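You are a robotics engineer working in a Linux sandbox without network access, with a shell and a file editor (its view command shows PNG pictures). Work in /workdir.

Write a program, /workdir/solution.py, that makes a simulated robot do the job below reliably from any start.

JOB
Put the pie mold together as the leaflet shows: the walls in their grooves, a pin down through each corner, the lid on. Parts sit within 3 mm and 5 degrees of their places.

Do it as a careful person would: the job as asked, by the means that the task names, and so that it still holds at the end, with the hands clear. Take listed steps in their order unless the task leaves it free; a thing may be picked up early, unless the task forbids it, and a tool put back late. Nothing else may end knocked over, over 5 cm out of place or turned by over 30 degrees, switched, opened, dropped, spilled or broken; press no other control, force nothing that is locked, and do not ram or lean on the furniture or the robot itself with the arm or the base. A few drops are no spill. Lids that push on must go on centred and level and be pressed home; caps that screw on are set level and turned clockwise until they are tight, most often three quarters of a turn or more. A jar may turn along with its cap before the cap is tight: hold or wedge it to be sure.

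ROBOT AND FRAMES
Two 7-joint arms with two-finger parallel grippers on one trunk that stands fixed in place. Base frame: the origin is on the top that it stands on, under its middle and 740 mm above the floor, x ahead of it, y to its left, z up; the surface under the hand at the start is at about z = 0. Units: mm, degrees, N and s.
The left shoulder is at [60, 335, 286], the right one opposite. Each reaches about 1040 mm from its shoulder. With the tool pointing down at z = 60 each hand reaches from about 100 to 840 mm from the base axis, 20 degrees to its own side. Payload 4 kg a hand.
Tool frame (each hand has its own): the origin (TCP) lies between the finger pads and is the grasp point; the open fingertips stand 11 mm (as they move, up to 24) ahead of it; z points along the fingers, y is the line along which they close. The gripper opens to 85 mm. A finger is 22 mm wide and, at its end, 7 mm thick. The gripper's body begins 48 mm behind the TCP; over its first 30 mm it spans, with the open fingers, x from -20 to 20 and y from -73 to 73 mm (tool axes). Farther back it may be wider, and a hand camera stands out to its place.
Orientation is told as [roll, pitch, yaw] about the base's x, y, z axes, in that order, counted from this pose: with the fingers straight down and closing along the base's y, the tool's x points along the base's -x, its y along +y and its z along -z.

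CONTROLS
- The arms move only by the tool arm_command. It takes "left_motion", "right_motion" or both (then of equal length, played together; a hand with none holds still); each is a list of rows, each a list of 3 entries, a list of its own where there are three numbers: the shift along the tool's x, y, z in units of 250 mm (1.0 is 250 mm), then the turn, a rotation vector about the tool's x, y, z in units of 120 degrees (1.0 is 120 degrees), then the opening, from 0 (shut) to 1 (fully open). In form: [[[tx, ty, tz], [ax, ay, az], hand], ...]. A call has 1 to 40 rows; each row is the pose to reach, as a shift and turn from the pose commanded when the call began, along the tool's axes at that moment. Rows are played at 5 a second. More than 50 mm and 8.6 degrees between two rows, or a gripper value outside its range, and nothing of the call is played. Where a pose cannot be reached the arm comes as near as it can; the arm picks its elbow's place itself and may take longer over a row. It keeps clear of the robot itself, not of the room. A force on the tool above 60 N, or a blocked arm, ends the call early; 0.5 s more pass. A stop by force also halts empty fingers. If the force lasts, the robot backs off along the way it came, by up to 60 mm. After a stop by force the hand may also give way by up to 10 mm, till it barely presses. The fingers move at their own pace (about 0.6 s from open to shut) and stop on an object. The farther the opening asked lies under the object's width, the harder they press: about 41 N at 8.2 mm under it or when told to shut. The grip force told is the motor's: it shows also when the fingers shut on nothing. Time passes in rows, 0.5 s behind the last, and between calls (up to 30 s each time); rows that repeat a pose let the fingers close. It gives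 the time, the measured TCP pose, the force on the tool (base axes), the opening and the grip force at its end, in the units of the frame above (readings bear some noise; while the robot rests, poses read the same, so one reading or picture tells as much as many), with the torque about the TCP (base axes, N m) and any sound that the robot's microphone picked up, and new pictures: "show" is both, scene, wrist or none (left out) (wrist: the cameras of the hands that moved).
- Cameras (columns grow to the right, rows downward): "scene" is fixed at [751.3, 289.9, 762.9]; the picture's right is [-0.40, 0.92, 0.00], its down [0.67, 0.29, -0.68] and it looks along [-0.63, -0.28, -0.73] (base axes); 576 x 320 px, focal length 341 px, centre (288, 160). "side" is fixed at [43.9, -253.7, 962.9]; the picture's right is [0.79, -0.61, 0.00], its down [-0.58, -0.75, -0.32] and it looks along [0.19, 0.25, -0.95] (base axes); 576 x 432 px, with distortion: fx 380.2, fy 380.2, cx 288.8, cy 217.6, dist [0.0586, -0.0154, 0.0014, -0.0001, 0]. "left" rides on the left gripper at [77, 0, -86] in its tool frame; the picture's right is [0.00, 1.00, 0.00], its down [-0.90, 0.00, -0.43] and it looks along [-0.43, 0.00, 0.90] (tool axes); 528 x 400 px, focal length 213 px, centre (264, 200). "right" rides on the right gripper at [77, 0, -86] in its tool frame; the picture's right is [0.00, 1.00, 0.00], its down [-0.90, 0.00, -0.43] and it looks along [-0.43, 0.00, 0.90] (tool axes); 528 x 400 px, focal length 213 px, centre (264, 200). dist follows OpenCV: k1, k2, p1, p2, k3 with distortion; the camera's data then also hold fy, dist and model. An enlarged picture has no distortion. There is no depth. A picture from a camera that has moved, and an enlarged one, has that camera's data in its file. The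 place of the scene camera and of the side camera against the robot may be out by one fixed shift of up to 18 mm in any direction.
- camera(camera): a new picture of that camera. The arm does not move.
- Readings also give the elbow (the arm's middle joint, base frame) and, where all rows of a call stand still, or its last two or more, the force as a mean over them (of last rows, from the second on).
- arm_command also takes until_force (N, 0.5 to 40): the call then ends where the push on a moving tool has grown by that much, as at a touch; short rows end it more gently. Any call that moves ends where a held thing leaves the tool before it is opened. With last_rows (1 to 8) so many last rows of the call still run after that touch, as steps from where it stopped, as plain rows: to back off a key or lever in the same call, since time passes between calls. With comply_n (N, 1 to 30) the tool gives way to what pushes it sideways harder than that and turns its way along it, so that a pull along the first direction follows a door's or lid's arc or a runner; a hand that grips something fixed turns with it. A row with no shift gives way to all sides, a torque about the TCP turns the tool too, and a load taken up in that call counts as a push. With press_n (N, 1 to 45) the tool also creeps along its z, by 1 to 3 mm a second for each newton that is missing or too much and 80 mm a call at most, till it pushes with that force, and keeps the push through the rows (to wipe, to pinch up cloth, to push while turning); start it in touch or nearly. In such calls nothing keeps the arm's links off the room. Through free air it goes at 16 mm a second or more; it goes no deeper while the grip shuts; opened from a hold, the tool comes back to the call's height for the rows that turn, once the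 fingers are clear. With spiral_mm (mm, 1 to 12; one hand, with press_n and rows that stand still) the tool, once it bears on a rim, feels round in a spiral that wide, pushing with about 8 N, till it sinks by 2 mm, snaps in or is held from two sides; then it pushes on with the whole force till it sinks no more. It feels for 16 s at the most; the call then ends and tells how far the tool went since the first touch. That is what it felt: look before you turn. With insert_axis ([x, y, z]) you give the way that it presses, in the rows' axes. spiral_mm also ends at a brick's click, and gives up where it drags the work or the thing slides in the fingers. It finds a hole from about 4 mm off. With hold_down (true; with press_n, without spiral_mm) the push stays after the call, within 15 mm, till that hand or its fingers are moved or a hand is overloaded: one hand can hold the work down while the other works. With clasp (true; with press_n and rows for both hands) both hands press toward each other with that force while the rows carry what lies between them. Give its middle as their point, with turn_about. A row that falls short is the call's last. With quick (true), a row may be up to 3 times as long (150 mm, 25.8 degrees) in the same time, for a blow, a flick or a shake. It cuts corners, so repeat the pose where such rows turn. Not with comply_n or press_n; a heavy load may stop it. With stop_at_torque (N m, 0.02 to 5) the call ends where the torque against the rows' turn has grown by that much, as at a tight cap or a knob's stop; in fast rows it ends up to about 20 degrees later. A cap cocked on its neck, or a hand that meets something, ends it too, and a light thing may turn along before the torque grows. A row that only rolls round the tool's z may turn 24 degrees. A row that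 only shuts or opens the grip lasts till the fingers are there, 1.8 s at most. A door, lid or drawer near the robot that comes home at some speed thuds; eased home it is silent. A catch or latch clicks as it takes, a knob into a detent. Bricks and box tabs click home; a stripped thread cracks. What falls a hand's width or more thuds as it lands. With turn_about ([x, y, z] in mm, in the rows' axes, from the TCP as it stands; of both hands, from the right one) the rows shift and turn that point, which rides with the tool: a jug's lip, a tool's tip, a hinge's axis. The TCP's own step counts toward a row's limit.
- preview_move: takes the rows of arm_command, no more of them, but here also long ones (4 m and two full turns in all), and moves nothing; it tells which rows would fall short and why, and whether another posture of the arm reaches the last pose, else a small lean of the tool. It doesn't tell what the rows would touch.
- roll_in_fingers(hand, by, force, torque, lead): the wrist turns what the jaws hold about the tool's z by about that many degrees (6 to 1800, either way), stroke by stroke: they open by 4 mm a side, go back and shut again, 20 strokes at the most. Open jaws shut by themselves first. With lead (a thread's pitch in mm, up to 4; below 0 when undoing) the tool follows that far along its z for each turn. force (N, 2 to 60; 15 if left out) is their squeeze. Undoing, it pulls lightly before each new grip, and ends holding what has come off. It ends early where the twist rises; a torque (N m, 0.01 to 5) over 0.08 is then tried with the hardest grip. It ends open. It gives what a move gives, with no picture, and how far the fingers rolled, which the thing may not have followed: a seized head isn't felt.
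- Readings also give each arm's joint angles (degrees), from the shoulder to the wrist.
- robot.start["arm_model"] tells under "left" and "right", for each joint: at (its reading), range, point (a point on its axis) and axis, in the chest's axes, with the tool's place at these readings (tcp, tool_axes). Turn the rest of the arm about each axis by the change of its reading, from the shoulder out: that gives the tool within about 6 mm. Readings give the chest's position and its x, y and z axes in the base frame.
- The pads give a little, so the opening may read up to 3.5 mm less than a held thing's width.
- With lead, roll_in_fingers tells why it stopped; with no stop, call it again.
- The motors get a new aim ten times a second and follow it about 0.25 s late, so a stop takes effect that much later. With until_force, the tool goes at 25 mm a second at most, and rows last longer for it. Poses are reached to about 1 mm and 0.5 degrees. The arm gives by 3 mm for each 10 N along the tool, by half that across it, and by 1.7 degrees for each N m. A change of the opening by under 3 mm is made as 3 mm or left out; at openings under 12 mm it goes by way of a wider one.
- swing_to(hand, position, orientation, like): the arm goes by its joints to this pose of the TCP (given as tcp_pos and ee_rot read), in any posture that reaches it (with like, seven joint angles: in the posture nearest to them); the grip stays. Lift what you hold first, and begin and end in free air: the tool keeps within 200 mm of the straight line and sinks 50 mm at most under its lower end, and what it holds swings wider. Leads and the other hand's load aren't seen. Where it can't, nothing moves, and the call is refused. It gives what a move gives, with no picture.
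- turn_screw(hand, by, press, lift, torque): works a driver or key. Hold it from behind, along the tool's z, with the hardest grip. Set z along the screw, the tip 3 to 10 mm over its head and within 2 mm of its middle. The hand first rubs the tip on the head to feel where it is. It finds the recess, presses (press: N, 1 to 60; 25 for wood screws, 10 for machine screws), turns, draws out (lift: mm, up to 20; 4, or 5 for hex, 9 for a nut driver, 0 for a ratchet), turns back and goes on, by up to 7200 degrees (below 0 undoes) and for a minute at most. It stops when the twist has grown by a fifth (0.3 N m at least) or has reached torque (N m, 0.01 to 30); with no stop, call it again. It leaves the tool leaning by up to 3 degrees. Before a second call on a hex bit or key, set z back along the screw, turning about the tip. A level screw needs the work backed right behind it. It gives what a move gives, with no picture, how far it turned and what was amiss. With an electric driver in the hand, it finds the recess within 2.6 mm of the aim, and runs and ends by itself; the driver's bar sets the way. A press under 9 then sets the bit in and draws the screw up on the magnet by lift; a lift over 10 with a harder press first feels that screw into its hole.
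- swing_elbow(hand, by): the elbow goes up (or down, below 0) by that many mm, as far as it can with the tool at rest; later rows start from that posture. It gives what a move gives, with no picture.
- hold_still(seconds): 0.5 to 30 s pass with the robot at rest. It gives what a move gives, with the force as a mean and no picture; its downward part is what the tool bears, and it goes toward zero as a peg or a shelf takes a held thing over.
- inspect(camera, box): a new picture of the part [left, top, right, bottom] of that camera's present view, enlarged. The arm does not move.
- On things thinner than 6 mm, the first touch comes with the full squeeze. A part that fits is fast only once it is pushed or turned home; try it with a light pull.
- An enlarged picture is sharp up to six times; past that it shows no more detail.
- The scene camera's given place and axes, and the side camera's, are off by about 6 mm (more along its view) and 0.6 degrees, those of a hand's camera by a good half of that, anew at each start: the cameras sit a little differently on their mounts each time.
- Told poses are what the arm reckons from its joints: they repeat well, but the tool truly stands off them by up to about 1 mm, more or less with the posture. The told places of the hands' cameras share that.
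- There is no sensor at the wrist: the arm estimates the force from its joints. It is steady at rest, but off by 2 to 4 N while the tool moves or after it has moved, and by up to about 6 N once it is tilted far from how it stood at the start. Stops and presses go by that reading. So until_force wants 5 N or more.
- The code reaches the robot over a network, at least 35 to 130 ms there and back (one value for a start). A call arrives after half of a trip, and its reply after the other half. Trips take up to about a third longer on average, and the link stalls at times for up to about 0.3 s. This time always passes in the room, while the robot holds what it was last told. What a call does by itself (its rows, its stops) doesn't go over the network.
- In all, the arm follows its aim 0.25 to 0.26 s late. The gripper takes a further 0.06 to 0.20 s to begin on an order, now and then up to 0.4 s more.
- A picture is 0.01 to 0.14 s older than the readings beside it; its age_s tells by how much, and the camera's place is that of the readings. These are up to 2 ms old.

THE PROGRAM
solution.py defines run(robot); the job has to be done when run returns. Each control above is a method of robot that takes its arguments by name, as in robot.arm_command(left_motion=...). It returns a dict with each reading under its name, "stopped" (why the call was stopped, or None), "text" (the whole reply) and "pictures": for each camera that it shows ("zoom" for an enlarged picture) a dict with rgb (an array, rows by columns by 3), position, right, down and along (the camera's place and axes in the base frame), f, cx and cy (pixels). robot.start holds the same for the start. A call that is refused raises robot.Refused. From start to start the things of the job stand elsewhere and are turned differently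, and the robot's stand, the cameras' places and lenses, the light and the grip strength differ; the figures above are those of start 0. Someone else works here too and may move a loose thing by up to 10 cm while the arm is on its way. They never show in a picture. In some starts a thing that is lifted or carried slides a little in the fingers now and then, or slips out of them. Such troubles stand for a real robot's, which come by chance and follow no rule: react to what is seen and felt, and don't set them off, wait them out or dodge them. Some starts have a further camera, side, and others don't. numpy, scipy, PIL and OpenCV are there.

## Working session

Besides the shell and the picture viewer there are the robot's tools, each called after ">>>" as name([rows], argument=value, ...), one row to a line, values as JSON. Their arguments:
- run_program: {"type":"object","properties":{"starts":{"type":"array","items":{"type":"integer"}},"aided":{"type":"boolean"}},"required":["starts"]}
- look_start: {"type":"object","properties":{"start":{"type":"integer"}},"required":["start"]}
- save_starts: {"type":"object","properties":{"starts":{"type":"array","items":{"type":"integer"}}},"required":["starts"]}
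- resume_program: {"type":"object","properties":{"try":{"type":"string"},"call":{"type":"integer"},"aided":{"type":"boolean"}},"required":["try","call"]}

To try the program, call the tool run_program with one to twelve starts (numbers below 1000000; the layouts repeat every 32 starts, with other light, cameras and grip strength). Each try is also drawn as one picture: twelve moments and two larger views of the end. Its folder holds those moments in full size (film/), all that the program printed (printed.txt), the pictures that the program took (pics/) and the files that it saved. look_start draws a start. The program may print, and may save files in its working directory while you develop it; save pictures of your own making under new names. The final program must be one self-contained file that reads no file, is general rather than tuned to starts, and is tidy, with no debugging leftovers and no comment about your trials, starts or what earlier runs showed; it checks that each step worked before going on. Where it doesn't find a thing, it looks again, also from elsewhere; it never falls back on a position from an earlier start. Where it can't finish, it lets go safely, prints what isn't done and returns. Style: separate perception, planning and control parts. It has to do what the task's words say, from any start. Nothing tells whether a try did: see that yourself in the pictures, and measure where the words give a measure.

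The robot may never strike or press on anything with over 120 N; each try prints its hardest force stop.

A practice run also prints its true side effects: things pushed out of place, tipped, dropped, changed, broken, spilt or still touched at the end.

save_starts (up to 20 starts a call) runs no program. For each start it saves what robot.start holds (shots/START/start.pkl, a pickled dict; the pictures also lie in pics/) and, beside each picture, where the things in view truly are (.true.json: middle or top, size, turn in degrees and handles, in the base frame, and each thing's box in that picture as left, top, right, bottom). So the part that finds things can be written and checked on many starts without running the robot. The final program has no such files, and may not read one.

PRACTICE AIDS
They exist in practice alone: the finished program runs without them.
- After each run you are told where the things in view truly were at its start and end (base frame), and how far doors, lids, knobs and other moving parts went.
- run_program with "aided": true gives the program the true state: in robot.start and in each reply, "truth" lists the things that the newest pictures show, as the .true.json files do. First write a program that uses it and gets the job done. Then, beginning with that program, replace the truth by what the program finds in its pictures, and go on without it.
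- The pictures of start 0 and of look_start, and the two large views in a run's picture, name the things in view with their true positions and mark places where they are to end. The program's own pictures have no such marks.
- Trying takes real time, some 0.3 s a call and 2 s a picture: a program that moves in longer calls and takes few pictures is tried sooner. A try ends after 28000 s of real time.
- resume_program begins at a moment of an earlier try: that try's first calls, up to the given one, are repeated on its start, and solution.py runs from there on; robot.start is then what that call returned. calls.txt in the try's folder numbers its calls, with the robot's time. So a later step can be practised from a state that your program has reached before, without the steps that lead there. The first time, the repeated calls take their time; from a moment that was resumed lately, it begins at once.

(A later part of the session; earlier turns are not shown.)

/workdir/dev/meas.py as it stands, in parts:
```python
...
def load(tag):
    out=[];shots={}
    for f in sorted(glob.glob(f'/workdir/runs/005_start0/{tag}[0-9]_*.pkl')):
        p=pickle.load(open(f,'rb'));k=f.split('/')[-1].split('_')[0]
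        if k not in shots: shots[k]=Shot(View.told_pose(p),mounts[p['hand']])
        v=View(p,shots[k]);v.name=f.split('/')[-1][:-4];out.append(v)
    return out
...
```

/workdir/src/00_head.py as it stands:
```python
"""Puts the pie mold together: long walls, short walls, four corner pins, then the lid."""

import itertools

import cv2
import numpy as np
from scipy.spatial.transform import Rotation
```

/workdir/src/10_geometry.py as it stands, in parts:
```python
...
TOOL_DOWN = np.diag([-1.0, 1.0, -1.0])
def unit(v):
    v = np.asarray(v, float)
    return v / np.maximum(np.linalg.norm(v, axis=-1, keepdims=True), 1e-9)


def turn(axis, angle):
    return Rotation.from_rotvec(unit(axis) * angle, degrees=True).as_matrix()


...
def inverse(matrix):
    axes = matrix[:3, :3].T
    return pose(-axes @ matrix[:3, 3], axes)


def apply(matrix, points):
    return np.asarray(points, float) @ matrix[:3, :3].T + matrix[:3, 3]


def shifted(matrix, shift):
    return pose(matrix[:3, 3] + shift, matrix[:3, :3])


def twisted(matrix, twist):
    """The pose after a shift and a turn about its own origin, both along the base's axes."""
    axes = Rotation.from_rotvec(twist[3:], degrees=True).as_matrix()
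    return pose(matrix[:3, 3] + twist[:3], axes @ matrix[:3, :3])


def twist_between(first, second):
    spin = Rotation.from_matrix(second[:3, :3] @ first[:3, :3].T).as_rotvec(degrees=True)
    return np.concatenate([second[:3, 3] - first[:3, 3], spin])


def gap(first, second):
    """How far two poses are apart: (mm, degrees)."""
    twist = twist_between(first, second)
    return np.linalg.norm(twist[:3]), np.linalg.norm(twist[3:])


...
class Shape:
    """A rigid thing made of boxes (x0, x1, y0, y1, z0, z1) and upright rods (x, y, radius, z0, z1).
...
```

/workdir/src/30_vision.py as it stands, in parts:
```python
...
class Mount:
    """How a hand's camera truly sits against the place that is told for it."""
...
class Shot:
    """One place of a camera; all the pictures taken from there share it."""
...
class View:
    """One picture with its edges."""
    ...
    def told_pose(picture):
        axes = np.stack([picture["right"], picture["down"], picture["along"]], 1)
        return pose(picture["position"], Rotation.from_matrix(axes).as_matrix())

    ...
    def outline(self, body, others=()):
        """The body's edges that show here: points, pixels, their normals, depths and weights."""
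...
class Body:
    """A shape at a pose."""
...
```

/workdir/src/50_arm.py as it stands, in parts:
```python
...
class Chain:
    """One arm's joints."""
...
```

```bash
cd /workdir && sed -i '/^WRIST_BACK/d' src/20_parts.py && cat >> src/20_parts.py <<'E'
LEAFLET = Shape([(-210, 210, -1.5, 1.5, 0, 310)], spacing=12.0)

# ======================================================================================
# The robot's own shapes
# ======================================================================================

FULL_OPENING, WRIST_BACK = 85.0, 309.5
ARM_FOOT = Shape([], [(0, 0, 52, 0, 200), (0, 0, 66, 200, 340)], spacing=15.0)
TRUNK = Shape([], [(0, 0, 52, 0, 130), (-10, 0, 32, 130, 900)], spacing=15.0)


def fingertip(opening):
    """How far ahead of the TCP the fingers end; they swing forward as they shut."""
    return -32.7 + np.sqrt(57.15 ** 2 - (opening / 2 - 5) ** 2)


@functools.lru_cache(maxsize=None)
def hand_shape(opening):
    """Fingers, linkage, palm, cameras and wrist in the tool frame."""
    inner, tip = opening / 2, fingertip(opening)
    boxes = [(-20, 20, -42, 42, -95, -48), (-54, -26, -18, 18, -122, -78),
             (38, 101, -22, 22, -128, -97), (88, 101, -22, 22, -97, -80), (36, 86, -44, 44, -181, -122)]
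    for side in (-1, 1):
        boxes += [(-11, 11, side * inner, side * (inner + 7), tip - 37.5, tip),
                  (-9, 9, side * (inner + 7), side * (inner + 13.5), tip - 37.5, tip - 6),
                  (-19.5, 19.5, side * max(inner - 8, 0), side * (inner + 31), tip - 52, tip - 37.5),
                  (-19.5, 19.5, side * max(inner - 25, 0), side * (0.55 * inner + 50), tip - 70, tip - 52),
                  (-14, 14, side * 20, side * (0.25 * inner + 63), -92, tip - 70)]
    return Shape(boxes, [(0, 0, 39, -260, -95), (0, 0, 50, -WRIST_BACK - 45, -260)], spacing=7.0)
E
sed -i 's/^import itertools/import functools\nimport itertools/' src/00_head.py
cat > src/60_control.py <<'E'
# ======================================================================================
# Control: moving one arm and its camera
# ======================================================================================

class Setback(Exception):
    """A step did not work out; the job looks again and tries anew."""


def tool_down(position, yaw=0.0, pitch=0.0):
    return pose(position, turn(Z, yaw) @ turn(Y, pitch) @ TOOL_DOWN)


def straight(start, goal, step=45.0, spin_step=8.0):
    """Poses from start (left out) to goal, close enough together for rows."""
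    twist = twist_between(start, goal)
    count = int(max(1, np.ceil(np.linalg.norm(twist[:3]) / step), np.ceil(np.linalg.norm(twist[3:]) / spin_step)))
    return [twisted(start, twist * (i + 1) / count) for i in range(count)]


class Arm:
    """One arm: what it was last told, what it last read, and what it holds."""

    def __init__(self, robot, name):
        self.robot, self.name, self.reading = robot, name, robot.start
        chest = pose(robot.start["chest position"], Rotation.from_matrix(np.array(robot.start["chest axes"]).T).as_matrix())
        self.chain = Chain(robot.start["arm_model"][name], chest)
        self.side = np.sign(self.chain.root[1])
        self.aim, self.grip = self.pose, FULL_OPENING
        picture = robot.start["pictures"][name]
        self.lens = {key: picture[key] for key in ("f", "cx", "cy")}
        self.frame = np.array(picture["rgb"].shape[1::-1])
        self.camera = inverse(self.pose) @ View.told_pose(picture)
        self.mount = Mount()

    @property
    def pose(self):
        axes = Rotation.from_euler("xyz", self.reading[self.name + "_ee_rot"], degrees=True).as_matrix()
        return pose(self.reading[self.name + "_tcp_pos"], axes @ TOOL_DOWN)

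    @property
    def opening(self):
        return self.reading[self.name + "_opening"]

    @property
    def force(self):
        return np.array(self.reading[self.name + "_wrist_force"])

    @property
    def joints(self):
        return np.array(self.reading[self.name + "_joint angles"])

    @property
    def hand(self):
        return Body(hand_shape(round(max(self.opening, 0))), self.pose)

    def rows(self, path):
        """Rows for a path; the turn stays continuous past half a turn."""
        rows, last = [], np.zeros(3)
        for place in path:
            local = inverse(self.aim) @ place
            spin = Rotation.from_matrix(local[:3, :3]).as_rotvec(degrees=True)
            last = min(spin, spin - 360 * unit(spin), key=lambda option: np.linalg.norm(option - last))
            rows.append([(local[:3, 3] / 250).tolist(), (last / 120).tolist(), float(self.grip / FULL_OPENING)])
        return rows

    def preview(self, path):
        """What keeps the arm from following the path, or None."""
        picked = path[::-1][::int(np.ceil(len(path) / 40))][::-1]
        try:
            reply = self.robot.preview_move(**{self.name + "_motion": self.rows(picked)})
        except self.robot.Refused as refusal:
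            return str(refusal)
        return reply["text"] if "fall short" in reply["text"] else None

    def follow(self, path, **options):
        """Plays a path. Gives why it stopped early, or None."""
        while path:
            count = next((i for i, place in enumerate(path[:40]) if gap(self.aim, place)[1] > 100), min(40, len(path)))
            piece, path = path[:max(count, 1)], path[max(count, 1):]
            self.reading = self.robot.arm_command(**{self.name + "_motion": self.rows(piece)}, show="none", **options)
            stopped = self.reading["stopped"] or ("out of reach" if "out of reach" in self.reading["text"] else None)
            miss = twist_between(piece[-1], self.pose)
            if stopped or options.keys() - {"until_force"}:
                self.aim = self.pose
            else:
                self.aim = twisted(piece[-1], miss * (1.0 if np.linalg.norm(miss[:3]) > 4 else 0.25))
            if stopped:
                return stopped
        return None

    def move(self, goal, step=45.0, **options):
        return self.follow(straight(self.aim, goal, step), **options)

    def set_grip(self, opening):
        self.grip = float(np.clip(opening, 0, FULL_OPENING))
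        return self.follow([self.aim] * 4)

    def rest(self, seconds=0.5):
        self.reading = self.robot.hold_still(seconds=seconds)

    def swing(self, goal, like):
        """Goes by the joints; tells whether the arm got there."""
        angles = Rotation.from_matrix(goal[:3, :3] @ TOOL_DOWN).as_euler("xyz", degrees=True)
        try:
            self.reading = self.robot.swing_to(hand=self.name, position=goal[:3, 3].tolist(),
                                               orientation=angles.tolist(), like=like.tolist())
        except self.robot.Refused:
            return False
        arrived = gap(self.pose, goal)[0] < 4 and not self.reading["stopped"]
        self.aim = goal if arrived else self.pose
        return arrived

    def pictures(self, boxes):
        """Views of parts of the camera's picture, from where the arm now rests."""
        views, shot = [], None
        for box in boxes:
            picture = self.robot.inspect(camera=self.name, box=[int(round(edge)) for edge in box])["pictures"]["zoom"]
            shot = shot or Shot(View.told_pose(picture), self.mount, [self.hand])
            views.append(View(picture, shot))
        return views

    def frame_round(self, points, margin):
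        """The part of the picture that holds the points with margin (mm) round them."""
        local = apply(inverse(self.pose @ self.camera @ self.mount.error), points)
        depth = np.maximum(local[:, 2:], 30)
        pixels = np.array([self.lens["cx"], self.lens["cy"]]) + self.lens["f"] * local[:, :2] / depth
        pad = margin * self.lens["f"] / depth
        low, high = np.clip((pixels - pad).min(0), 0, self.frame), np.clip((pixels + pad).max(0), 0, self.frame)
        size = self.frame * np.clip(((high - low) / self.frame).max(), 1 / 5.5, 1)
        corner = np.clip((low + high - size) / 2, 0, self.frame - size)
        return [*corner, *(corner + size)]

    def look_at(self, *point_sets, margin=12.0):
        self.rest()
        return self.pictures([self.frame_round(points, margin) for points in point_sets])
E
cat > dev/dump.py <<'E'
import pickle
def dump_views(name,views,extra=None):
    shots=list(dict.fromkeys(v.shot for v in views))
    out=dict(shots=[dict(told=s.told,mount=id(s.mount),error=s.mount.error,hand=[(b.pose,b.shape.low[5][1]) for b in s.hand[:1]]) for s in shots],
      views=[dict(png=cv2.imencode('.png',v.rgb)[1],f=v.focal,cx=v.middle[0]+.5,cy=v.middle[1]+.5,shot=shots.index(v.shot)) for v in views],extra=extra)
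    pickle.dump(out,open(name+'.pkl','wb'))
E
cat src/00_head.py src/10_geometry.py src/20_parts.py src/30_vision.py src/50_arm.py src/60_control.py dev/dump.py > solution.py; cat >> solution.py <<'E'
def station(arm,eye,yaw,pitch):
    T=tool_down((0,0,0),yaw,pitch); return shifted(T,np.array(eye)-(T@arm.camera)[:3,3])
def run(robot):
    L,R=Arm(robot,'left'),Arm(robot,'right')
    for a in (L,R): a.move(shifted(a.aim,[0,0,max(0,340-a.aim[2,3])]))
    views=[]
    def go(a,eye,yaw,pitch,pics=True):
        T=station(a,eye,yaw,pitch); s=a.move(T)
        print(a.name,eye,s,a.joints,np.round(gap(T,a.pose),1))
        if pics:
            a.rest(); views.extend(a.pictures([(0,0,310,235),(218,0,528,235)]))
    go(R,(190,-250,430),0,12,False)
    go(L,(190,130,430),0,12); go(L,(190,400,430),0,12)
    go(R,(190,-250,430),0,12); go(R,(190,-20,430),0,12)
    go(R,(330,-150,430),-90,0,False); go(R,(450,-250,430),-180,-12)
    go(L,(330,400,430),90,0,False); go(L,(450,400,430),180,-12); go(L,(450,130,430),180,-12)
    go(L,(450,400,430),180,-12,False); go(R,(450,-20,430),-180,-12)
    extra=dict(truth=robot.start.get('truth'))
    dump_views('survey',views,extra)
    import json
    print(json.dumps(robot.start.get('truth'))[:600])
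E
```

```text
(no output)
```

>>> run_program(starts=[0], aided=true)

```text
start 0: the program ran to its end; ended at 40 s after 38 calls; force stops 0; side effects: none; picture: runs/008_start0/film.png
truly, at the start (base frame, mm): pie mold base middle [257.0, 92.0, 4.0], turned -104.0 degrees; long mold wall middle [295.0, 304.0, 41.0], turned 0.0 degrees; short mold wall middle [264.0, -289.0, 33.0], turned 20.0 degrees; long mold wall middle [298.0, 438.0, 33.0], turned -173.0 degrees; short mold wall middle [131.0, -201.0, 33.0], turned 62.0 degrees; corner pin middle [226.0, 241.0, 42.0], turned -90.0 degrees; corner pin middle [291.0, 241.0, 42.0], turned -90.0 degrees; corner pin middle [211.0, -79.0, 42.0], turned -90.0 degrees; corner pin middle [276.0, -79.0, 42.0], turned -90.0 degrees; pie mold lid middle [357.0, -155.0, 24.0], turned -90.0 degrees; leaflet middle [540.0, -57.0, 133.0], turned -87.0 degrees; mold parts board middle [295.0, -150.0, 17.0], turned -90.0 degrees; mold parts board middle [295.0, 310.0, 17.0], turned -90.0 degrees; sweet bun middle [857.0, 109.0, 286.0]
truly, at the end (base frame, mm): pie mold base middle [257.0, 92.0, 4.0], turned -104.0 degrees; long mold wall middle [295.0, 304.0, 41.0], turned 0.0 degrees; short mold wall middle [264.0, -289.0, 33.0], turned 20.0 degrees; long mold wall middle [298.0, 438.0, 33.0], turned -173.0 degrees; short mold wall middle [131.0, -201.0, 33.0], turned 62.0 degrees; corner pin middle [226.0, 241.0, 42.0], turned -90.0 degrees; corner pin middle [291.0, 241.0, 42.0], turned -90.0 degrees; corner pin middle [211.0, -79.0, 42.0], turned -90.0 degrees; corner pin middle [276.0, -79.0, 42.0], turned -90.0 degrees; pie mold lid middle [357.0, -155.0, 24.0], turned -90.0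 degrees; leaflet middle [540.0, -57.0, 133.0], turned -87.0 degrees; mold parts board middle [295.0, 310.0, 17.0], turned -90.0 degrees; mold parts board middle [295.0, -150.0, 17.0], turned -90.0 degrees
right (190, -250, 430) None [-31.4  -6.9 -41.9 108.   -6.8  88.9 171.2] [0.3 0.3]
left (190, 130, 430) None [  0.7   3.9 -39.9 100.6  -5.2  85.6 140.1] [0.7 0.1]
left (190, 400, 430) None [ 57.7 -17.1  56.9 110.6  13.3  91.3 175.4] [0.4 0.3]
right (190, -250, 430) None [-31.3  -6.6 -42.2 107.8  -6.6  89.  170.7] [0.6 0.2]
right (190, -20, 430) None [ 10.2  21.3 -57.6  87.8   6.9  85.4 112.6] [1.1 0.2]
right (330, -150, 430) None [-17.5  -2.7 -35.5 101.8  -1.6  80.4  72.1] [1.2 0.2]
right (450, -250, 430) None [-13.9  10.3 -32.   88.    1.7  95.  -18.5] [0.4 0.3]
left (330, 400, 430) None [ 43.1  -5.2  67.7 101.5   4.8  80.6 113.8] [0.5 0.2]
left (450, 400, 430) None [43.6 12.1 67.8 91.  -6.  95.1 24.7] [0.5 0.3]
left (450, 130, 430) None [ 70.4  19.2  59.7  83.  -18.9  99.  -11.4] [1.1 0.1]
left (450, 400, 430) None [42.3 12.4 67.4 90.6 -6.5 95.8 25.8] [1.5 0.4]
right (450, -20, 430) None [ 19.2  27.2 -37.5  67.7   6.5  97.6 -54.2] [0.6 0.3]
[{"name": "pie mold base", "centre": [257.0, 92.0, 4.0], "size": [175.0, 95.0, 8.0], "yaw": -104.0, "tilt": 0, "foot_top_z": [0.0, 8.0]}, {"name": "long mold wall", "centre": [295.0, 304.0, 41.0], "size": [181.0, 20.0, 66.0], "yaw": 0.0, "tilt": 0, "foot_top_z": [8.0, 74.0]}, {"name": "short mold wall", "centre": [264.0, -289.0, 33.0], "size": [101.0, 20.0, 66.0], "yaw": 20.0, "tilt": 0, "foot_top_z": [0.0, 66.0]}, {"name": "long mold wall", "centre": [298.0, 438.0, 33.0], "size": [181.0, 20.0, 66.0], "yaw": -173.0, "tilt": 0, "foot_top_z": [0.0, 66.0]}, {"name": "short mold wall", "centre": [
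```

```bash
cd /workdir && cat > dev/lib.py <<'E'
import os
os.environ['OMP_NUM_THREADS']='1';os.environ['OPENBLAS_NUM_THREADS']='1'
import pickle,glob,sys,re,time,json
for f in sorted(glob.glob('/workdir/src/*.py')): exec(compile(open(f).read(),f,'exec'))
np.set_printoptions(suppress=True,precision=2,linewidth=170)
def load_views(f,keep_error=False):
    d=pickle.load(open(f,'rb'));mounts={}
    shots=[]
    for s in d['shots']:
        m=mounts.setdefault(s['mount'],Mount())
        if keep_error: m.error=s['error']
        shots.append(Shot(s['told'],m,[Body(hand_shape(round(2*abs(h[1])) if len(h)==2 else h[2]),h[0]) for h in s['hand']]))
    return [View(dict(rgb=cv2.imdecode(v['png'],1),f=v['f'],cx=v['cx'],cy=v['cy']),shots[v['shot']]) for v in d['views']],d['extra']
def draw(v,bodies,sc=1):
    im=cv2.resize(v.rgb[:,:,::-1],None,fx=sc,fy=sc,interpolation=cv2.INTER_CUBIC)
    im=(255*(im/255.)**0.7).astype(np.uint8)
    for b in bodies:
        _,px,n,_,w=v.outline(b,bodies)
        for q,ww in zip((px+.5)*sc-.5,w): cv2.circle(im,tuple(np.round(q*8).astype(int)),6,(0,255,0) if ww>.7 else (255,0,255),-1,cv2.LINE_AA,3)
    return im
def mont(ims,cols,sc=1,name='m'):
    H=max(i.shape[0] for i in ims);W=max(i.shape[1] for i in ims)
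    ims=[np.pad(i if i.ndim==3 else np.dstack([i]*3),((0,H-i.shape[0]),(0,W-i.shape[1]),(0,0))) for i in ims]
    while len(ims)%cols: ims.append(np.zeros_like(ims[0]))
    m=np.vstack([np.hstack(ims[i:i+cols]) for i in range(0,len(ims),cols)])
    if sc!=1:m=cv2.resize(m,None,fx=sc,fy=sc,interpolation=cv2.INTER_AREA if sc<1 else cv2.INTER_CUBIC)
    cv2.imwrite(f'/workdir/dev/{name}.png',m)
E
sed -i 's/hand=\[(b.pose,b.shape.low\[5\]\[1\]) for b in s.hand\[:1\]\]/hand=[(b.pose,0,round(-2*b.shape.high[5][1])) for b in s.hand[:1]]/' dev/dump.py
cd dev; python3 -c "
exec(open('lib.py').read())
import pickle
d=pickle.load(open('../runs/008_start0/survey.pkl','rb'))
mont([cv2.imdecode(v['png'],1)[:,:,::-1] for v in d['views']],4,0.7)
"
```

```text
(no output)
```

View /workdir/dev/m.png

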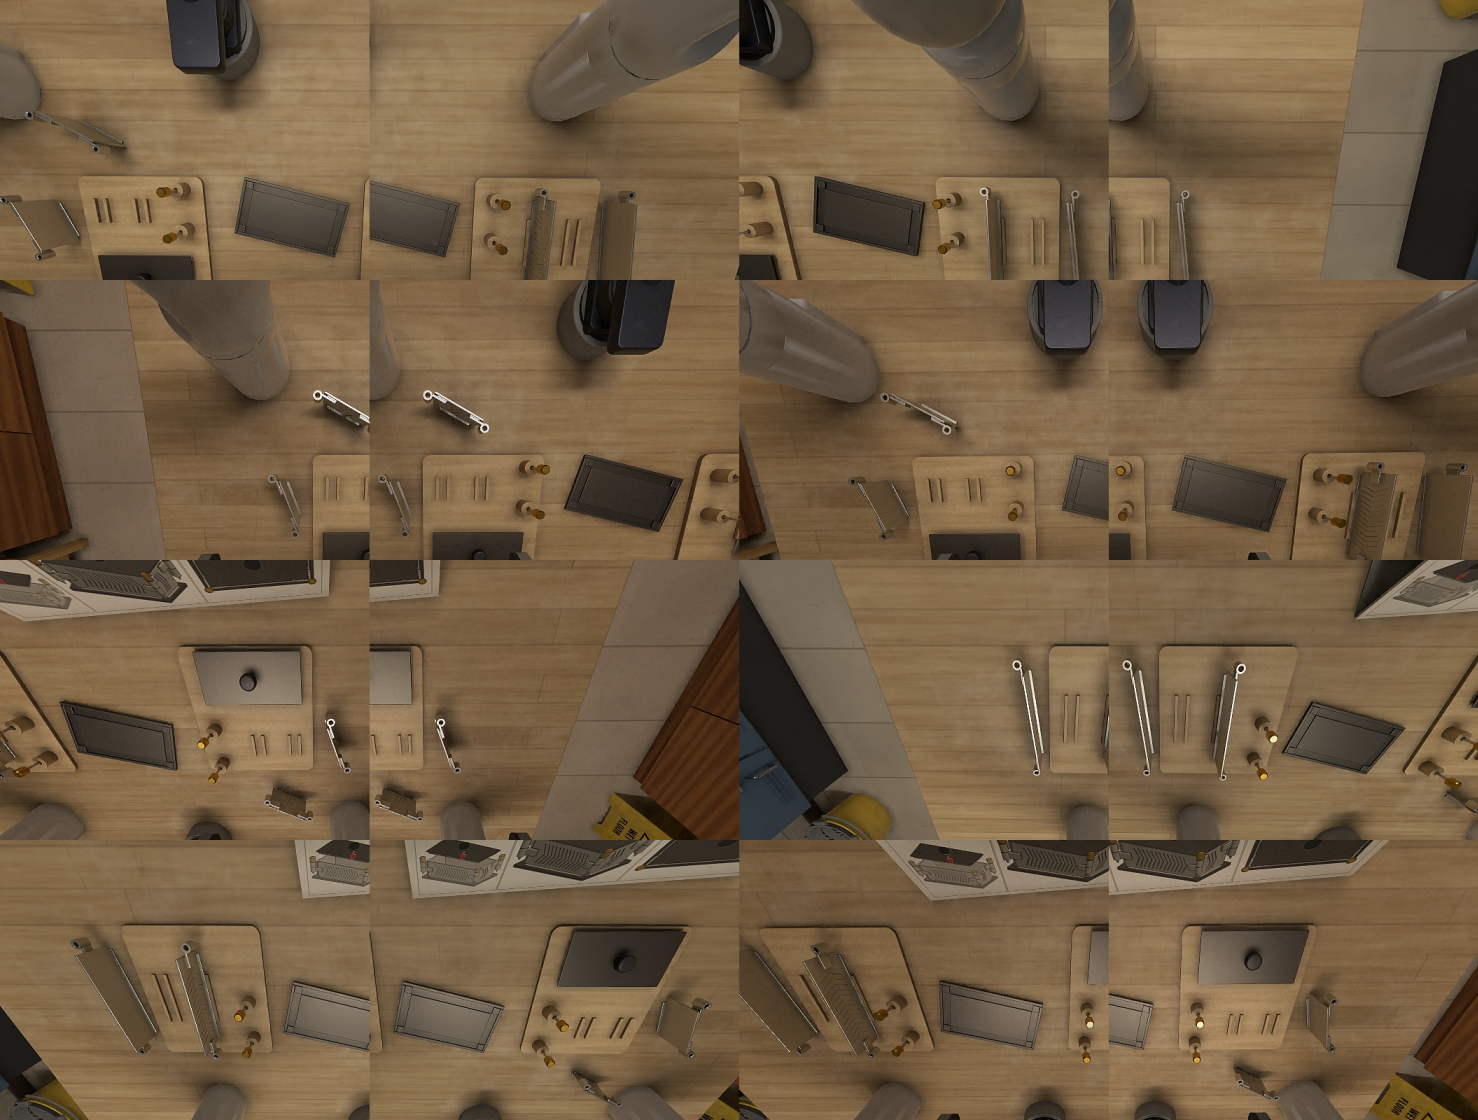

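```bash
cd /workdir && cat src/00_head.py src/10_geometry.py src/20_parts.py src/30_vision.py src/50_arm.py src/60_control.py dev/dump.py > solution.py; cat >> solution.py <<'E'
def station(arm,eye,yaw,pitch):
    T=tool_down((0,0,0),yaw,pitch); return shifted(T,np.array(eye)-(T@arm.camera)[:3,3])
def run(robot):
    L,R=Arm(robot,'left'),Arm(robot,'right')
    for a in (L,R): a.move(shifted(a.aim,[0,0,max(0,340-a.aim[2,3])]))
    views=[]
    def go(a,eye,yaw,pitch,pics=True):
        T=station(a,(*eye,430),yaw,pitch); s=a.move(T)
        if s: print(a.name,eye,s,a.joints,np.round(gap(T,a.pose),1))
        if pics:
            a.rest(); views.extend(a.pictures([(0,0,310,235),(218,0,528,235),(0,0,528,400)]))
    go(R,(170,-250),-20,0)
    go(L,(170,130),0,0); go(L,(170,400),30,0)
    go(R,(170,-20),0,0)
    go(R,(330,-150),-90,0,False); go(R,(450,-250),-180,-12)
    go(L,(330,400),90,0,False); go(L,(450,400),180,-12); go(L,(450,130),180,-12)
    go(L,(450,400),180,-12,False); go(R,(450,-20),-180,-12)
    T=robot.start.get('truth')
    if [t for t in T if t['name']=='pie mold base'][0]['centre'][0]>400:
        go(R,(500,130),-90,0); go(R,(430,-100),0,-15); go(R,(170,-250),-20,0,False)
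        go(L,(500,-30),90,0); go(L,(430,220),0,-15)
    dump_views('survey',views,dict(truth=T))
E
```

```text
(no output)
```

>>> run_program(starts=[2,3,5,7,9,12,17,18,19,25,28,31], aided=true)

```text
start 2: the program ran to its end; ended at 40 s after 45 calls; force stops 0; side effects: none; picture: runs/009_start2/film.png
truly, at the start (base frame, mm): pie mold base middle [269.0, 94.0, 4.0], turned -105.0 degrees; long mold wall middle [295.0, 304.0, 41.0], turned 0.0 degrees; short mold wall middle [252.0, -292.0, 7.0], turned 14.0 degrees; long mold wall middle [325.0, 440.0, 38.0], turned 119.0 degrees; short mold wall middle [80.0, -183.0, 33.0], turned -16.0 degrees; corner pin middle [226.0, 240.0, 42.0], turned -90.0 degrees; corner pin middle [291.0, 241.0, 42.0], turned -90.0 degrees; corner pin middle [211.0, -79.0, 42.0], turned -90.0 degrees; corner pin middle [276.0, -79.0, 42.0], turned -90.0 degrees; pie mold lid middle [357.0, -155.0, 24.0], turned -90.0 degrees; leaflet middle [537.0, -28.0, 133.0], turned -92.0 degrees; mold parts board middle [295.0, -150.0, 17.0], turned -90.0 degrees; mold parts board middle [295.0, 310.0, 17.0], turned -90.0 degrees; chip cookie middle [857.0, -50.0, 119.0], turned -83.0 degrees; sweet bun middle [872.0, -17.0, 284.0]; sweet bun middle [857.0, 109.0, 286.0]
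truly, at the end (base frame, mm): pie mold base middle [269.0, 94.0, 4.0], turned -105.0 degrees; long mold wall middle [295.0, 304.0, 41.0], turned 0.0 degrees; short mold wall middle [252.0, -292.0, 7.0], turned 14.0 degrees; long mold wall middle [325.0, 440.0, 38.0], turned 119.0 degrees; short mold wall middle [80.0, -183.0, 33.0], turned -16.0 degrees; corner pin middle [226.0, 240.0, 42.0], turned -90.0 degrees; corner pin middle [291.0, 241.0, 42.0], turned -90.0 degrees; corner pin middle [211.0, -79.0, 42.0], turned -90.0 degrees; corner pin middle [276.0, -79.0, 42.0], turned -90.0 degrees; pie mold lid middle [357.0, -155.0, 24.0], turned -90.0 degrees; leaflet middle [537.0, -28.0, 133.0], turned -92.0 degrees; mold parts board middle [295.0, 310.0, 17.0], turned -90.0 degrees; mold parts board middle [295.0, -150.0, 17.0], turned -90.0 degrees

start 3: the program ran to its end; ended at 37 s after 45 calls; force stops 0; side effects: none; picture: runs/009_start3/film.png
truly, at the start (base frame, mm): pie mold base middle [265.0, 80.0, 4.0], turned -90.0 degrees; long mold wall middle [388.0, 247.0, 41.0], turned 91.0 degrees; short mold wall middle [79.0, -156.0, 33.0], turned -46.0 degrees; long mold wall middle [290.0, 444.0, 33.0], turned 176.0 degrees; short mold wall middle [173.0, -280.0, 33.0], turned -12.0 degrees; corner pin middle [226.0, 240.0, 42.0], turned -90.0 degrees; corner pin middle [291.0, 241.0, 42.0], turned -90.0 degrees; corner pin middle [211.0, -79.0, 42.0], turned -90.0 degrees; corner pin middle [276.0, -79.0, 42.0], turned -90.0 degrees; pie mold lid middle [335.0, -14.0, 22.0], turned -176.0 degrees; leaflet middle [545.0, 112.0, 133.0], turned -89.0 degrees; mold parts board middle [295.0, 310.0, 17.0], turned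 -90.0 degrees; mold parts board middle [295.0, -150.0, 17.0], turned -90.0 degrees
truly, at the end (base frame, mm): pie mold base middle [265.0, 80.0, 4.0], turned -90.0 degrees; long mold wall middle [388.0, 247.0, 41.0], turned 91.0 degrees; short mold wall middle [79.0, -156.0, 33.0], turned -46.0 degrees; long mold wall middle [290.0, 444.0, 33.0], turned 176.0 degrees; short mold wall middle [173.0, -280.0, 33.0], turned -12.0 degrees; corner pin middle [226.0, 240.0, 42.0], turned -90.0 degrees; corner pin middle [291.0, 241.0, 42.0], turned -90.0 degrees; corner pin middle [211.0, -79.0, 42.0], turned -90.0 degrees; corner pin middle [276.0, -79.0, 42.0], turned -90.0 degrees; pie mold lid middle [335.0, -14.0, 22.0], turned -176.0 degrees; leaflet middle [545.0, 112.0, 133.0], turned -89.0 degrees; mold parts board middle [295.0, 310.0, 17.0], turned -90.0 degrees; mold parts board middle [295.0, -150.0, 17.0], turned -90.0 degrees

start 5: the program ran to its end; ended at 37 s after 45 calls; force stops 0; side effects: none; picture: runs/009_start5/film.png
truly, at the start (base frame, mm): pie mold base middle [205.0, 121.0, 4.0], turned -101.0 degrees; long mold wall middle [292.0, 222.0, 33.0], turned -6.0 degrees; short mold wall middle [72.0, -162.0, 33.0], turned -156.0 degrees; long mold wall middle [235.0, 511.0, 12.0], turned -24.0 degrees; short mold wall middle [272.0, -237.0, 33.0], turned 6.0 degrees; corner pin middle [176.0, 290.0, 42.0], turned -90.0 degrees; corner pin middle [241.0, 291.0, 42.0], turned -90.0 degrees; corner pin middle [161.0, -29.0, 42.0], turned -90.0 degrees; corner pin middle [226.0, -29.0, 42.0], turned -90.0 degrees; pie mold lid middle [307.0, -105.0, 24.0], turned -90.0 degrees; leaflet middle [495.0, 130.0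, 133.0], turned -90.0 degrees; mold parts board middle [245.0, -100.0, 17.0], turned -90.0 degrees; mold parts board middle [245.0, 360.0, 17.0], turned -90.0 degrees; sweet bun middle [807.0, 159.0, 286.0]; chip cookie middle [807.0, 0.0, 119.0], turned -83.0 degrees; chocolate cookie middle [794.0, 179.0, 119.0], turned -96.0 degrees
truly, at the end (base frame, mm): pie mold base middle [205.0, 121.0, 4.0], turned -101.0 degrees; long mold wall middle [292.0, 222.0, 33.0], turned -6.0 degrees; short mold wall middle [72.0, -162.0, 33.0], turned -156.0 degrees; long mold wall middle [235.0, 511.0, 12.0], turned -24.0 degrees; short mold wall middle [272.0, -237.0, 33.0], turned 6.0 degrees; corner pin middle [176.0, 290.0, 42.0], turned -90.0 degrees; corner pin middle [241.0, 291.0, 42.0], turned -90.0 degrees; corner pin middle [161.0, -29.0, 42.0], turned -90.0 degrees; corner pin middle [226.0, -29.0, 42.0], turned -90.0 degrees; pie mold lid middle [307.0, -105.0, 24.0], turned -90.0 degrees; leaflet middle [495.0, 130.0, 133.0], turned -90.0 degrees; mold parts board middle [245.0, 360.0, 17.0], turned -90.0 degrees; mold parts board middle [245.0, -100.0, 17.0], turned -90.0 degrees

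start 7: the program ran to its end; ended at 40 s after 45 calls; force stops 0; side effects: none; picture: runs/009_start7/film.png
truly, at the start (base frame, mm): pie mold base middle [236.0, 80.0, 4.0], turned -106.0 degrees; long mold wall middle [330.0, 184.0, 33.0], turned 4.0 degrees; short mold wall middle [180.0, -251.0, 33.0], turned -51.0 degrees; long mold wall middle [258.0, 468.0, 10.0], turned -170.0 degrees; short mold wall middle [270.0, -281.0, 37.0], turned 109.0 degrees; corner pin middle [226.0, 240.0, 42.0], turned -90.0 degrees; corner pin middle [291.0, 241.0, 42.0], turned -90.0 degrees; corner pin middle [211.0, -79.0, 42.0], turned -90.0 degrees; corner pin middle [276.0, -79.0, 42.0], turned -90.0 degrees; pie mold lid middle [371.0, -182.0, 24.0], turned 109.0 degrees; leaflet middle [545.0, 80.0, 133.0], turned -90.0 degrees; mold parts board middle [295.0, -150.0, 17.0], turned -90.0 degrees; mold parts board middle [295.0, 310.0, 17.0], turned -90.0 degrees; sweet bun middle [857.0, 109.0, 286.0]; chocolate cookie middle [844.0, 129.0, 119.0], turned -96.0 degrees; cherry cookie middle [850.0, 39.0, 119.0], turned -78.0 degrees
truly, at the end (base frame, mm): pie mold base middle [236.0, 80.0, 4.0], turned -106.0 degrees; long mold wall middle [330.0, 184.0, 33.0], turned 4.0 degrees; short mold wall middle [180.0, -251.0, 33.0], turned -51.0 degrees; long mold wall middle [258.0, 468.0, 10.0], turned -170.0 degrees; short mold wall middle [270.0, -281.0, 37.0], turned 109.0 degrees; corner pin middle [226.0, 240.0, 42.0], turned -90.0 degrees; corner pin middle [291.0, 241.0, 42.0], turned -90.0 degrees; corner pin middle [211.0, -79.0, 42.0], turned -90.0 degrees; corner pin middle [276.0, -79.0, 42.0], turned -90.0 degrees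; pie mold lid middle [371.0, -182.0, 24.0], turned 109.0 degrees; leaflet middle [545.0, 80.0, 133.0], turned -90.0 degrees; mold parts board middle [295.0, 310.0, 17.0], turned -90.0 degrees; mold parts board middle [295.0, -150.0, 17.0], turned -90.0 degrees

start 9: the program ran to its end; ended at 40 s after 45 calls; force stops 0; side effects: none; picture: runs/009_start9/film.png
truly, at the start (base frame, mm): pie mold base middle [237.0, 83.0, 4.0], turned -120.0 degrees; long mold wall middle [295.0, 304.0, 41.0], turned 0.0 degrees; short mold wall middle [150.0, -183.0, 12.0], turned 132.0 degrees; long mold wall middle [353.0, 455.0, 10.0], turned -179.0 degrees; short mold wall middle [165.0, -279.0, 33.0], turned -62.0 degrees; corner pin middle [226.0, 241.0, 42.0], turned -90.0 degrees; corner pin middle [291.0, 241.0, 42.0], turned -90.0 degrees; corner pin middle [211.0, -79.0, 42.0], turned -90.0 degrees; corner pin middle [276.0, -79.0, 42.0], turned -90.0 degrees; pie mold lid middle [356.0, -185.0, 24.0], turned -96.0 degrees; leaflet middle [539.0, 114.0, 133.0], turned -83.0 degrees; mold parts board middle [295.0, 310.0, 17.0], turned -90.0 degrees; mold parts board middle [295.0, -150.0, 17.0], turned -90.0 degrees; sweet bun middle [857.0, 109.0, 286.0]; chocolate cookie middle [844.0, 129.0, 119.0], turned -96.0 degrees; cherry cookie middle [850.0, 39.0, 119.0], turned -78.0 degrees
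truly, at the end (base frame, mm): pie mold base middle [237.0, 83.0, 4.0], turned -120.0 degrees; long mold wall middle [295.0, 304.0, 41.0], turned 0.0 degrees; short mold wall middle [150.0, -183.0, 12.0], turned 132.0 degrees; long mold wall middle [353.0, 455.0, 10.0], turned -179.0 degrees; short mold wall middle [165.0, -279.0, 33.0], turned -62.0 degrees; corner pin middle [226.0, 241.0, 42.0], turned -90.0 degrees; corner pin middle [291.0, 241.0, 42.0], turned -90.0 degrees; corner pin middle [211.0, -79.0, 42.0], turned -90.0 degrees; corner pin middle [276.0, -79.0, 42.0], turned -90.0 degrees; pie mold lid middle [356.0, -185.0, 24.0], turned -96.0 degrees; leaflet middle [539.0, 114.0, 133.0], turned -83.0 degrees; mold parts board middle [295.0, 310.0, 17.0], turned -90.0 degrees; mold parts board middle [295.0, -150.0, 17.0], turned -90.0 degrees

start 12: the program ran to its end; ended at 41 s after 45 calls; force stops 0; side effects: none; picture: runs/009_start12/film.png
truly, at the start (base frame, mm): pie mold base middle [248.0, 96.0, 4.0], turned -87.0 degrees; long mold wall middle [295.0, 304.0, 41.0], turned 0.0 degrees; short mold wall middle [245.0, -156.0, 41.0], turned 0.0 degrees; long mold wall middle [340.0, 466.0, 8.0], turned -19.0 degrees; short mold wall middle [130.0, -155.0, 33.0], turned -79.0 degrees; corner pin middle [226.0, 240.0, 42.0], turned -90.0 degrees; corner pin middle [291.0, 241.0, 42.0], turned -90.0 degrees; corner pin middle [211.0, -79.0, 42.0], turned -90.0 degrees; corner pin middle [276.0, -79.0, 42.0], turned -90.0 degrees; pie mold lid middle [357.0, -155.0, 24.0], turned -90.0 degrees; leaflet middle [528.0, 80.0, 133.0], turned -89.0 degrees; mold parts board middle [295.0, -150.0, 17.0], turned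 -90.0 degrees; mold parts board middle [295.0, 310.0, 17.0], turned -90.0 degrees; sweet bun middle [872.0, -17.0, 284.0]; chip cookie middle [857.0, -50.0, 119.0], turned -83.0 degrees; sweet bun middle [857.0, 109.0, 286.0]
truly, at the end (base frame, mm): pie mold base middle [248.0, 96.0, 4.0], turned -87.0 degrees; long mold wall middle [295.0, 304.0, 41.0], turned 0.0 degrees; short mold wall middle [245.0, -156.0, 41.0], turned 0.0 degrees; long mold wall middle [340.0, 466.0, 8.0], turned -19.0 degrees; short mold wall middle [130.0, -155.0, 33.0], turned -79.0 degrees; corner pin middle [226.0, 240.0, 42.0], turned -90.0 degrees; corner pin middle [291.0, 241.0, 42.0], turned -90.0 degrees; corner pin middle [211.0, -79.0, 42.0], turned -90.0 degrees; corner pin middle [276.0, -79.0, 42.0], turned -90.0 degrees; pie mold lid middle [357.0, -155.0, 24.0], turned -90.0 degrees; leaflet middle [528.0, 80.0, 133.0], turned -89.0 degrees; mold parts board middle [295.0, 310.0, 17.0], turned -90.0 degrees; mold parts board middle [295.0, -150.0, 17.0], turned -90.0 degrees

start 17: the program ran to its end; ended at 41 s after 45 calls; force stops 0; side effects: none; picture: runs/009_start17/film.png
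truly, at the start (base frame, mm): pie mold base middle [265.0, 65.0, 4.0], turned -75.0 degrees; long mold wall middle [275.0, 292.0, 41.0], turned 179.0 degrees; short mold wall middle [149.0, -201.0, 10.0], turned -27.0 degrees; long mold wall middle [351.0, 461.0, 12.0], turned -42.0 degrees; short mold wall middle [193.0, -307.0, 7.0], turned -6.0 degrees; corner pin middle [226.0, 240.0, 42.0], turned -90.0 degrees; corner pin middle [291.0, 241.0, 42.0], turned -90.0 degrees; corner pin middle [211.0, -79.0, 42.0], turned -90.0 degrees; corner pin middle [276.0, -79.0, 42.0], turned -90.0 degrees; pie mold lid middle [347.0, -142.0, 24.0], turned 88.0 degrees; leaflet middle [548.0, 18.0, 133.0], turned -96.0 degrees; mold parts board middle [295.0, 310.0, 17.0], turned -90.0 degrees; mold parts board middle [295.0, -150.0, 17.0], turned -90.0 degrees; sweet bun middle [857.0, 109.0, 286.0]; chocolate cookie middle [844.0, 129.0, 119.0], turned -96.0 degrees; cherry cookie middle [850.0, 39.0, 119.0], turned -78.0 degrees
truly, at the end (base frame, mm): pie mold base middle [265.0, 65.0, 4.0], turned -75.0 degrees; long mold wall middle [275.0, 292.0, 41.0], turned 179.0 degrees; short mold wall middle [149.0, -201.0, 10.0], turned -27.0 degrees; long mold wall middle [351.0, 461.0, 12.0], turned -42.0 degrees; short mold wall middle [193.0, -307.0, 7.0], turned -6.0 degrees; corner pin middle [226.0, 240.0, 42.0], turned -90.0 degrees; corner pin middle [291.0, 241.0, 42.0], turned -90.0 degrees; corner pin middle [211.0, -79.0, 42.0], turned -90.0 degrees; corner pin middle [276.0, -79.0, 42.0], turned -90.0 degrees; pie mold lid middle [347.0, -142.0, 24.0], turned 88.0 degrees; leaflet middle [548.0, 18.0, 133.0], turned -96.0 degrees; mold parts board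 middle [295.0, 310.0, 17.0], turned -90.0 degrees; mold parts board middle [295.0, -150.0, 17.0], turned -90.0 degrees

start 18: the program ran to its end; ended at 62 s after 66 calls; force stops 0; side effects: none; picture: runs/009_start18/film.png
truly, at the start (base frame, mm): pie mold base middle [482.0, 58.0, 4.0], turned -170.0 degrees; long mold wall middle [582.0, 39.0, 33.0], turned -93.0 degrees; short mold wall middle [131.0, 173.0, 33.0], turned 152.0 degrees; long mold wall middle [801.0, -33.0, 41.0], turned -168.0 degrees; short mold wall middle [209.0, 58.0, 41.0], turned -90.0 degrees; corner pin middle [672.0, 106.0, 42.0], turned 179.0 degrees; corner pin middle [671.0, 41.0, 42.0], turned 179.0 degrees; corner pin middle [321.0, 89.0, 42.0], turned 180.0 degrees; corner pin middle [321.0, 24.0, 42.0], turned -180.0 degrees; pie mold lid middle [245.0, -57.0, 24.0], turned 180.0 degrees; leaflet middle [498.0, -246.0, 133.0], turned 172.0 degrees; mold parts board middle [250.0, 5.0, 17.0], turned 180.0 degrees; mold parts board middle [740.0, 35.0, 17.0], turned 179.0 degrees; sweet bun middle [509.0, -557.0, 286.0]
truly, at the end (base frame, mm): pie mold base middle [482.0, 58.0, 4.0], turned -170.0 degrees; long mold wall middle [582.0, 39.0, 33.0], turned -93.0 degrees; short mold wall middle [131.0, 173.0, 33.0], turned 152.0 degrees; long mold wall middle [801.0, -33.0, 41.0], turned -168.0 degrees; short mold wall middle [209.0, 58.0, 41.0], turned -90.0 degrees; corner pin middle [672.0, 106.0, 42.0], turned 179.0 degrees; corner pin middle [671.0, 41.0, 42.0], turned 179.0 degrees; corner pin middle [321.0, 89.0, 42.0], turned 180.0 degrees; corner pin middle [321.0, 24.0, 42.0], turned -180.0 degrees; pie mold lid middle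 [245.0, -57.0, 24.0], turned 180.0 degrees; leaflet middle [498.0, -246.0, 133.0], turned 172.0 degrees; sweet bun middle [509.0, -558.0, 286.0]; mold parts board middle [250.0, 5.0, 17.0], turned 180.0 degrees
right (170, -250) stopped in row 4 (right hand): the arm was blocked (upper arm on something outside); the commanded pose is now the measured one [-19.4  28.9 -80.6  84.1  39.4  85.2 116.1] [261.2  20. ]

start 19: the program ran to its end; ended at 41 s after 45 calls; force stops 0; side effects: none; picture: runs/009_start19/film.png
truly, at the start (base frame, mm): pie mold base middle [262.0, 14.0, 4.0], turned -89.0 degrees; long mold wall middle [377.0, 181.0, 41.0], turned 92.0 degrees; short mold wall middle [330.0, -278.0, 41.0], turned 80.0 degrees; long mold wall middle [307.0, 408.0, 12.0], turned 19.0 degrees; short mold wall middle [258.0, -343.0, 7.0], turned 24.0 degrees; corner pin middle [226.0, 190.0, 42.0], turned -90.0 degrees; corner pin middle [291.0, 191.0, 42.0], turned -90.0 degrees; corner pin middle [211.0, -129.0, 42.0], turned -90.0 degrees; corner pin middle [276.0, -129.0, 42.0], turned -90.0 degrees; pie mold lid middle [374.0, -58.0, 21.0], turned -90.0 degrees; leaflet middle [548.0, -44.0, 133.0], turned -83.0 degrees; sweet bun middle [857.0, 59.0, 286.0]; mold parts board middle [295.0, -200.0, 17.0], turned -90.0 degrees; sweet bun middle [872.0, -67.0, 284.0]; chocolate cookie middle [844.0, 79.0, 119.0], turned -96.0 degrees; cherry cookie middle [850.0, -11.0, 119.0], turned -78.0 degrees
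truly, at the end (base frame, mm): pie mold base middle [262.0, 14.0, 4.0], turned -89.0 degrees; long mold wall middle [377.0, 181.0, 41.0], turned 92.0 degrees; short mold wall middle [330.0, -278.0, 41.0], turned 80.0 degrees; long mold wall middle [307.0, 408.0, 12.0], turned 19.0 degrees; short mold wall middle [258.0, -343.0, 7.0], turned 24.0 degrees; corner pin middle [226.0, 190.0, 42.0], turned -90.0 degrees; corner pin middle [291.0, 191.0, 42.0], turned -90.0 degrees; corner pin middle [211.0, -129.0, 42.0], turned -90.0 degrees; corner pin middle [276.0, -129.0, 42.0], turned -90.0 degrees; pie mold lid middle [374.0, -58.0, 21.0], turned -90.0 degrees; leaflet middle [548.0, -44.0, 133.0], turned -83.0 degrees; mold parts board middle [295.0, 260.0, 17.0], turned -90.0 degrees; mold parts board middle [295.0, -200.0, 17.0], turned -90.0 degrees

start 25: the program ran to its end; ended at 42 s after 45 calls; force stops 0; side effects: none; picture: runs/009_start25/film.png
truly, at the start (base frame, mm): pie mold base middle [253.0, 91.0, 4.0], turned -82.0 degrees; long mold wall middle [295.0, 304.0, 41.0], turned 0.0 degrees; short mold wall middle [180.0, -182.0, 39.0], turned -172.0 degrees; long mold wall middle [391.0, 395.0, 41.0], turned 167.0 degrees; short mold wall middle [320.0, -242.0, 41.0], turned 59.0 degrees; corner pin middle [226.0, 241.0, 42.0], turned -90.0 degrees; corner pin middle [291.0, 241.0, 42.0], turned -90.0 degrees; corner pin middle [211.0, -79.0, 42.0], turned -90.0 degrees; corner pin middle [276.0, -79.0, 42.0], turned -90.0 degrees; pie mold lid middle [373.0, -35.0, 23.0], turned -90.0 degrees; leaflet middle [546.0, 83.0, 133.0], turned -95.0 degrees; mold parts board middle [295.0, 310.0, 17.0], turned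 -90.0 degrees; mold parts board middle [295.0, -150.0, 17.0], turned -90.0 degrees; sweet bun middle [857.0, 109.0, 286.0]; chocolate cookie middle [844.0, 129.0, 119.0], turned -96.0 degrees; cherry cookie middle [850.0, 39.0, 119.0], turned -78.0 degrees
truly, at the end (base frame, mm): pie mold base middle [253.0, 91.0, 4.0], turned -82.0 degrees; long mold wall middle [295.0, 304.0, 41.0], turned 0.0 degrees; short mold wall middle [180.0, -182.0, 39.0], turned -172.0 degrees; long mold wall middle [391.0, 395.0, 41.0], turned 167.0 degrees; short mold wall middle [320.0, -242.0, 41.0], turned 59.0 degrees; corner pin middle [226.0, 241.0, 42.0], turned -90.0 degrees; corner pin middle [291.0, 241.0, 42.0], turned -90.0 degrees; corner pin middle [211.0, -79.0, 42.0], turned -90.0 degrees; corner pin middle [276.0, -79.0, 42.0], turned -90.0 degrees; pie mold lid middle [373.0, -35.0, 23.0], turned -90.0 degrees; leaflet middle [546.0, 83.0, 133.0], turned -95.0 degrees; mold parts board middle [295.0, 310.0, 17.0], turned -90.0 degrees; mold parts board middle [295.0, -150.0, 17.0], turned -90.0 degrees

start 28: the program ran to its end; ended at 38 s after 45 calls; force stops 0; side effects: none; picture: runs/009_start28/film.png
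truly, at the start (base frame, mm): pie mold base middle [267.0, 18.0, 4.0], turned -88.0 degrees; long mold wall middle [330.0, 119.0, 33.0], turned -6.0 degrees; short mold wall middle [263.0, -323.0, 12.0], turned -74.0 degrees; long mold wall middle [316.0, 284.0, 41.0], turned 177.0 degrees; short mold wall middle [170.0, -331.0, 33.0], turned 143.0 degrees; corner pin middle [226.0, 190.0, 42.0], turned -90.0 degrees; corner pin middle [291.0, 191.0, 42.0], turned -90.0 degrees; corner pin middle [211.0, -129.0, 42.0], turned -90.0 degrees; corner pin middle [276.0, -129.0, 42.0], turned -90.0 degrees; pie mold lid middle [374.0, -142.0, 24.0], turned -92.0 degrees; leaflet middle [548.0, 42.0, 133.0], turned -91.0 degrees; sweet bun middle [872.0, -67.0, 284.0]; chocolate cookie middle [844.0, 79.0, 119.0], turned -96.0 degrees; cherry cookie middle [850.0, -11.0, 119.0], turned -78.0 degrees; chip cookie middle [857.0, -100.0, 119.0], turned -83.0 degrees; mold parts board middle [295.0, 260.0, 17.0], turned -90.0 degrees
truly, at the end (base frame, mm): pie mold base middle [267.0, 18.0, 4.0], turned -88.0 degrees; long mold wall middle [330.0, 119.0, 33.0], turned -6.0 degrees; short mold wall middle [263.0, -323.0, 12.0], turned -74.0 degrees; long mold wall middle [316.0, 284.0, 41.0], turned 177.0 degrees; short mold wall middle [170.0, -331.0, 33.0], turned 143.0 degrees; corner pin middle [226.0, 190.0, 42.0], turned -90.0 degrees; corner pin middle [291.0, 191.0, 42.0], turned -90.0 degrees; corner pin middle [211.0, -129.0, 42.0], turned -90.0 degrees; corner pin middle [276.0, -129.0, 42.0], turned -90.0 degrees; pie mold lid middle [374.0, -142.0, 24.0], turned -92.0 degrees; mold parts board middle [295.0, -200.0, 17.0], turned -90.0 degrees; mold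 parts board middle [295.0, 260.0, 17.0], turned -90.0 degrees; leaflet middle [548.0, 42.0, 133.0], turned -91.0 degrees
right (170, -20) out of reach [ 107.5   56.7  126.6   93.7  -48.6  117.6 -172.2] [5.  0.7]
right (330, -150) out of reach [ 105.4   56.8  128.6   96.2  -47.5  117.6 -175.2] [197.1  81.3]
right (450, -250) out of reach [ 105.2   56.8  128.7   96.2  -47.5  117.7 -175.4] [229.8 170.8]
right (450, -20) out of reach [ 105.2   56.7  128.7   96.4  -47.3  117.5 -175.2] [106.8 170.8]

start 31: the program ran to its end; ended at 40 s after 45 calls; force stops 0; side effects: none; picture: runs/009_start31/film.png
truly, at the start (base frame, mm): pie mold base middle [234.0, 74.0, 4.0], turned -93.0 degrees; long mold wall middle [295.0, 304.0, 41.0], turned 0.0 degrees; short mold wall middle [239.0, -265.0, 17.0], turned -161.0 degrees; long mold wall middle [389.0, 451.0, 33.0], turned 150.0 degrees; short mold wall middle [200.0, -251.0, 11.0], turned 7.0 degrees; corner pin middle [226.0, 241.0, 42.0], turned -90.0 degrees; corner pin middle [291.0, 241.0, 42.0], turned -90.0 degrees; corner pin middle [210.0, -79.0, 42.0], turned -90.0 degrees; corner pin middle [276.0, -79.0, 42.0], turned -90.0 degrees; pie mold lid middle [369.0, -91.0, 24.0], turned -108.0 degrees; leaflet middle [548.0, 32.0, 133.0], turned -91.0 degrees; mold parts board middle [295.0, -150.0, 17.0], turned -90.0 degrees; mold parts board middle [295.0, 310.0, 17.0], turned -90.0 degrees
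truly, at the end (base frame, mm): pie mold base middle [234.0, 74.0, 4.0], turned -93.0 degrees; long mold wall middle [295.0, 304.0, 41.0], turned 0.0 degrees; short mold wall middle [239.0, -265.0, 17.0], turned -161.0 degrees; long mold wall middle [389.0, 451.0, 33.0], turned 150.0 degrees; short mold wall middle [200.0, -251.0, 11.0], turned 7.0 degrees; corner pin middle [226.0, 241.0, 42.0], turned -90.0 degrees; corner pin middle [291.0, 241.0, 42.0], turned -90.0 degrees; corner pin middle [210.0, -79.0, 42.0], turned -90.0 degrees; corner pin middle [276.0, -79.0, 42.0], turned -90.0 degrees; pie mold lid middle [369.0, -91.0, 24.0], turned -108.0 degrees; leaflet middle [548.0, 32.0, 133.0], turned -91.0 degrees; mold parts board middle [295.0, 310.0, 17.0], turned -90.0 degrees; mold parts board middle [295.0, -150.0, 17.0], turned -90.0 degrees
```

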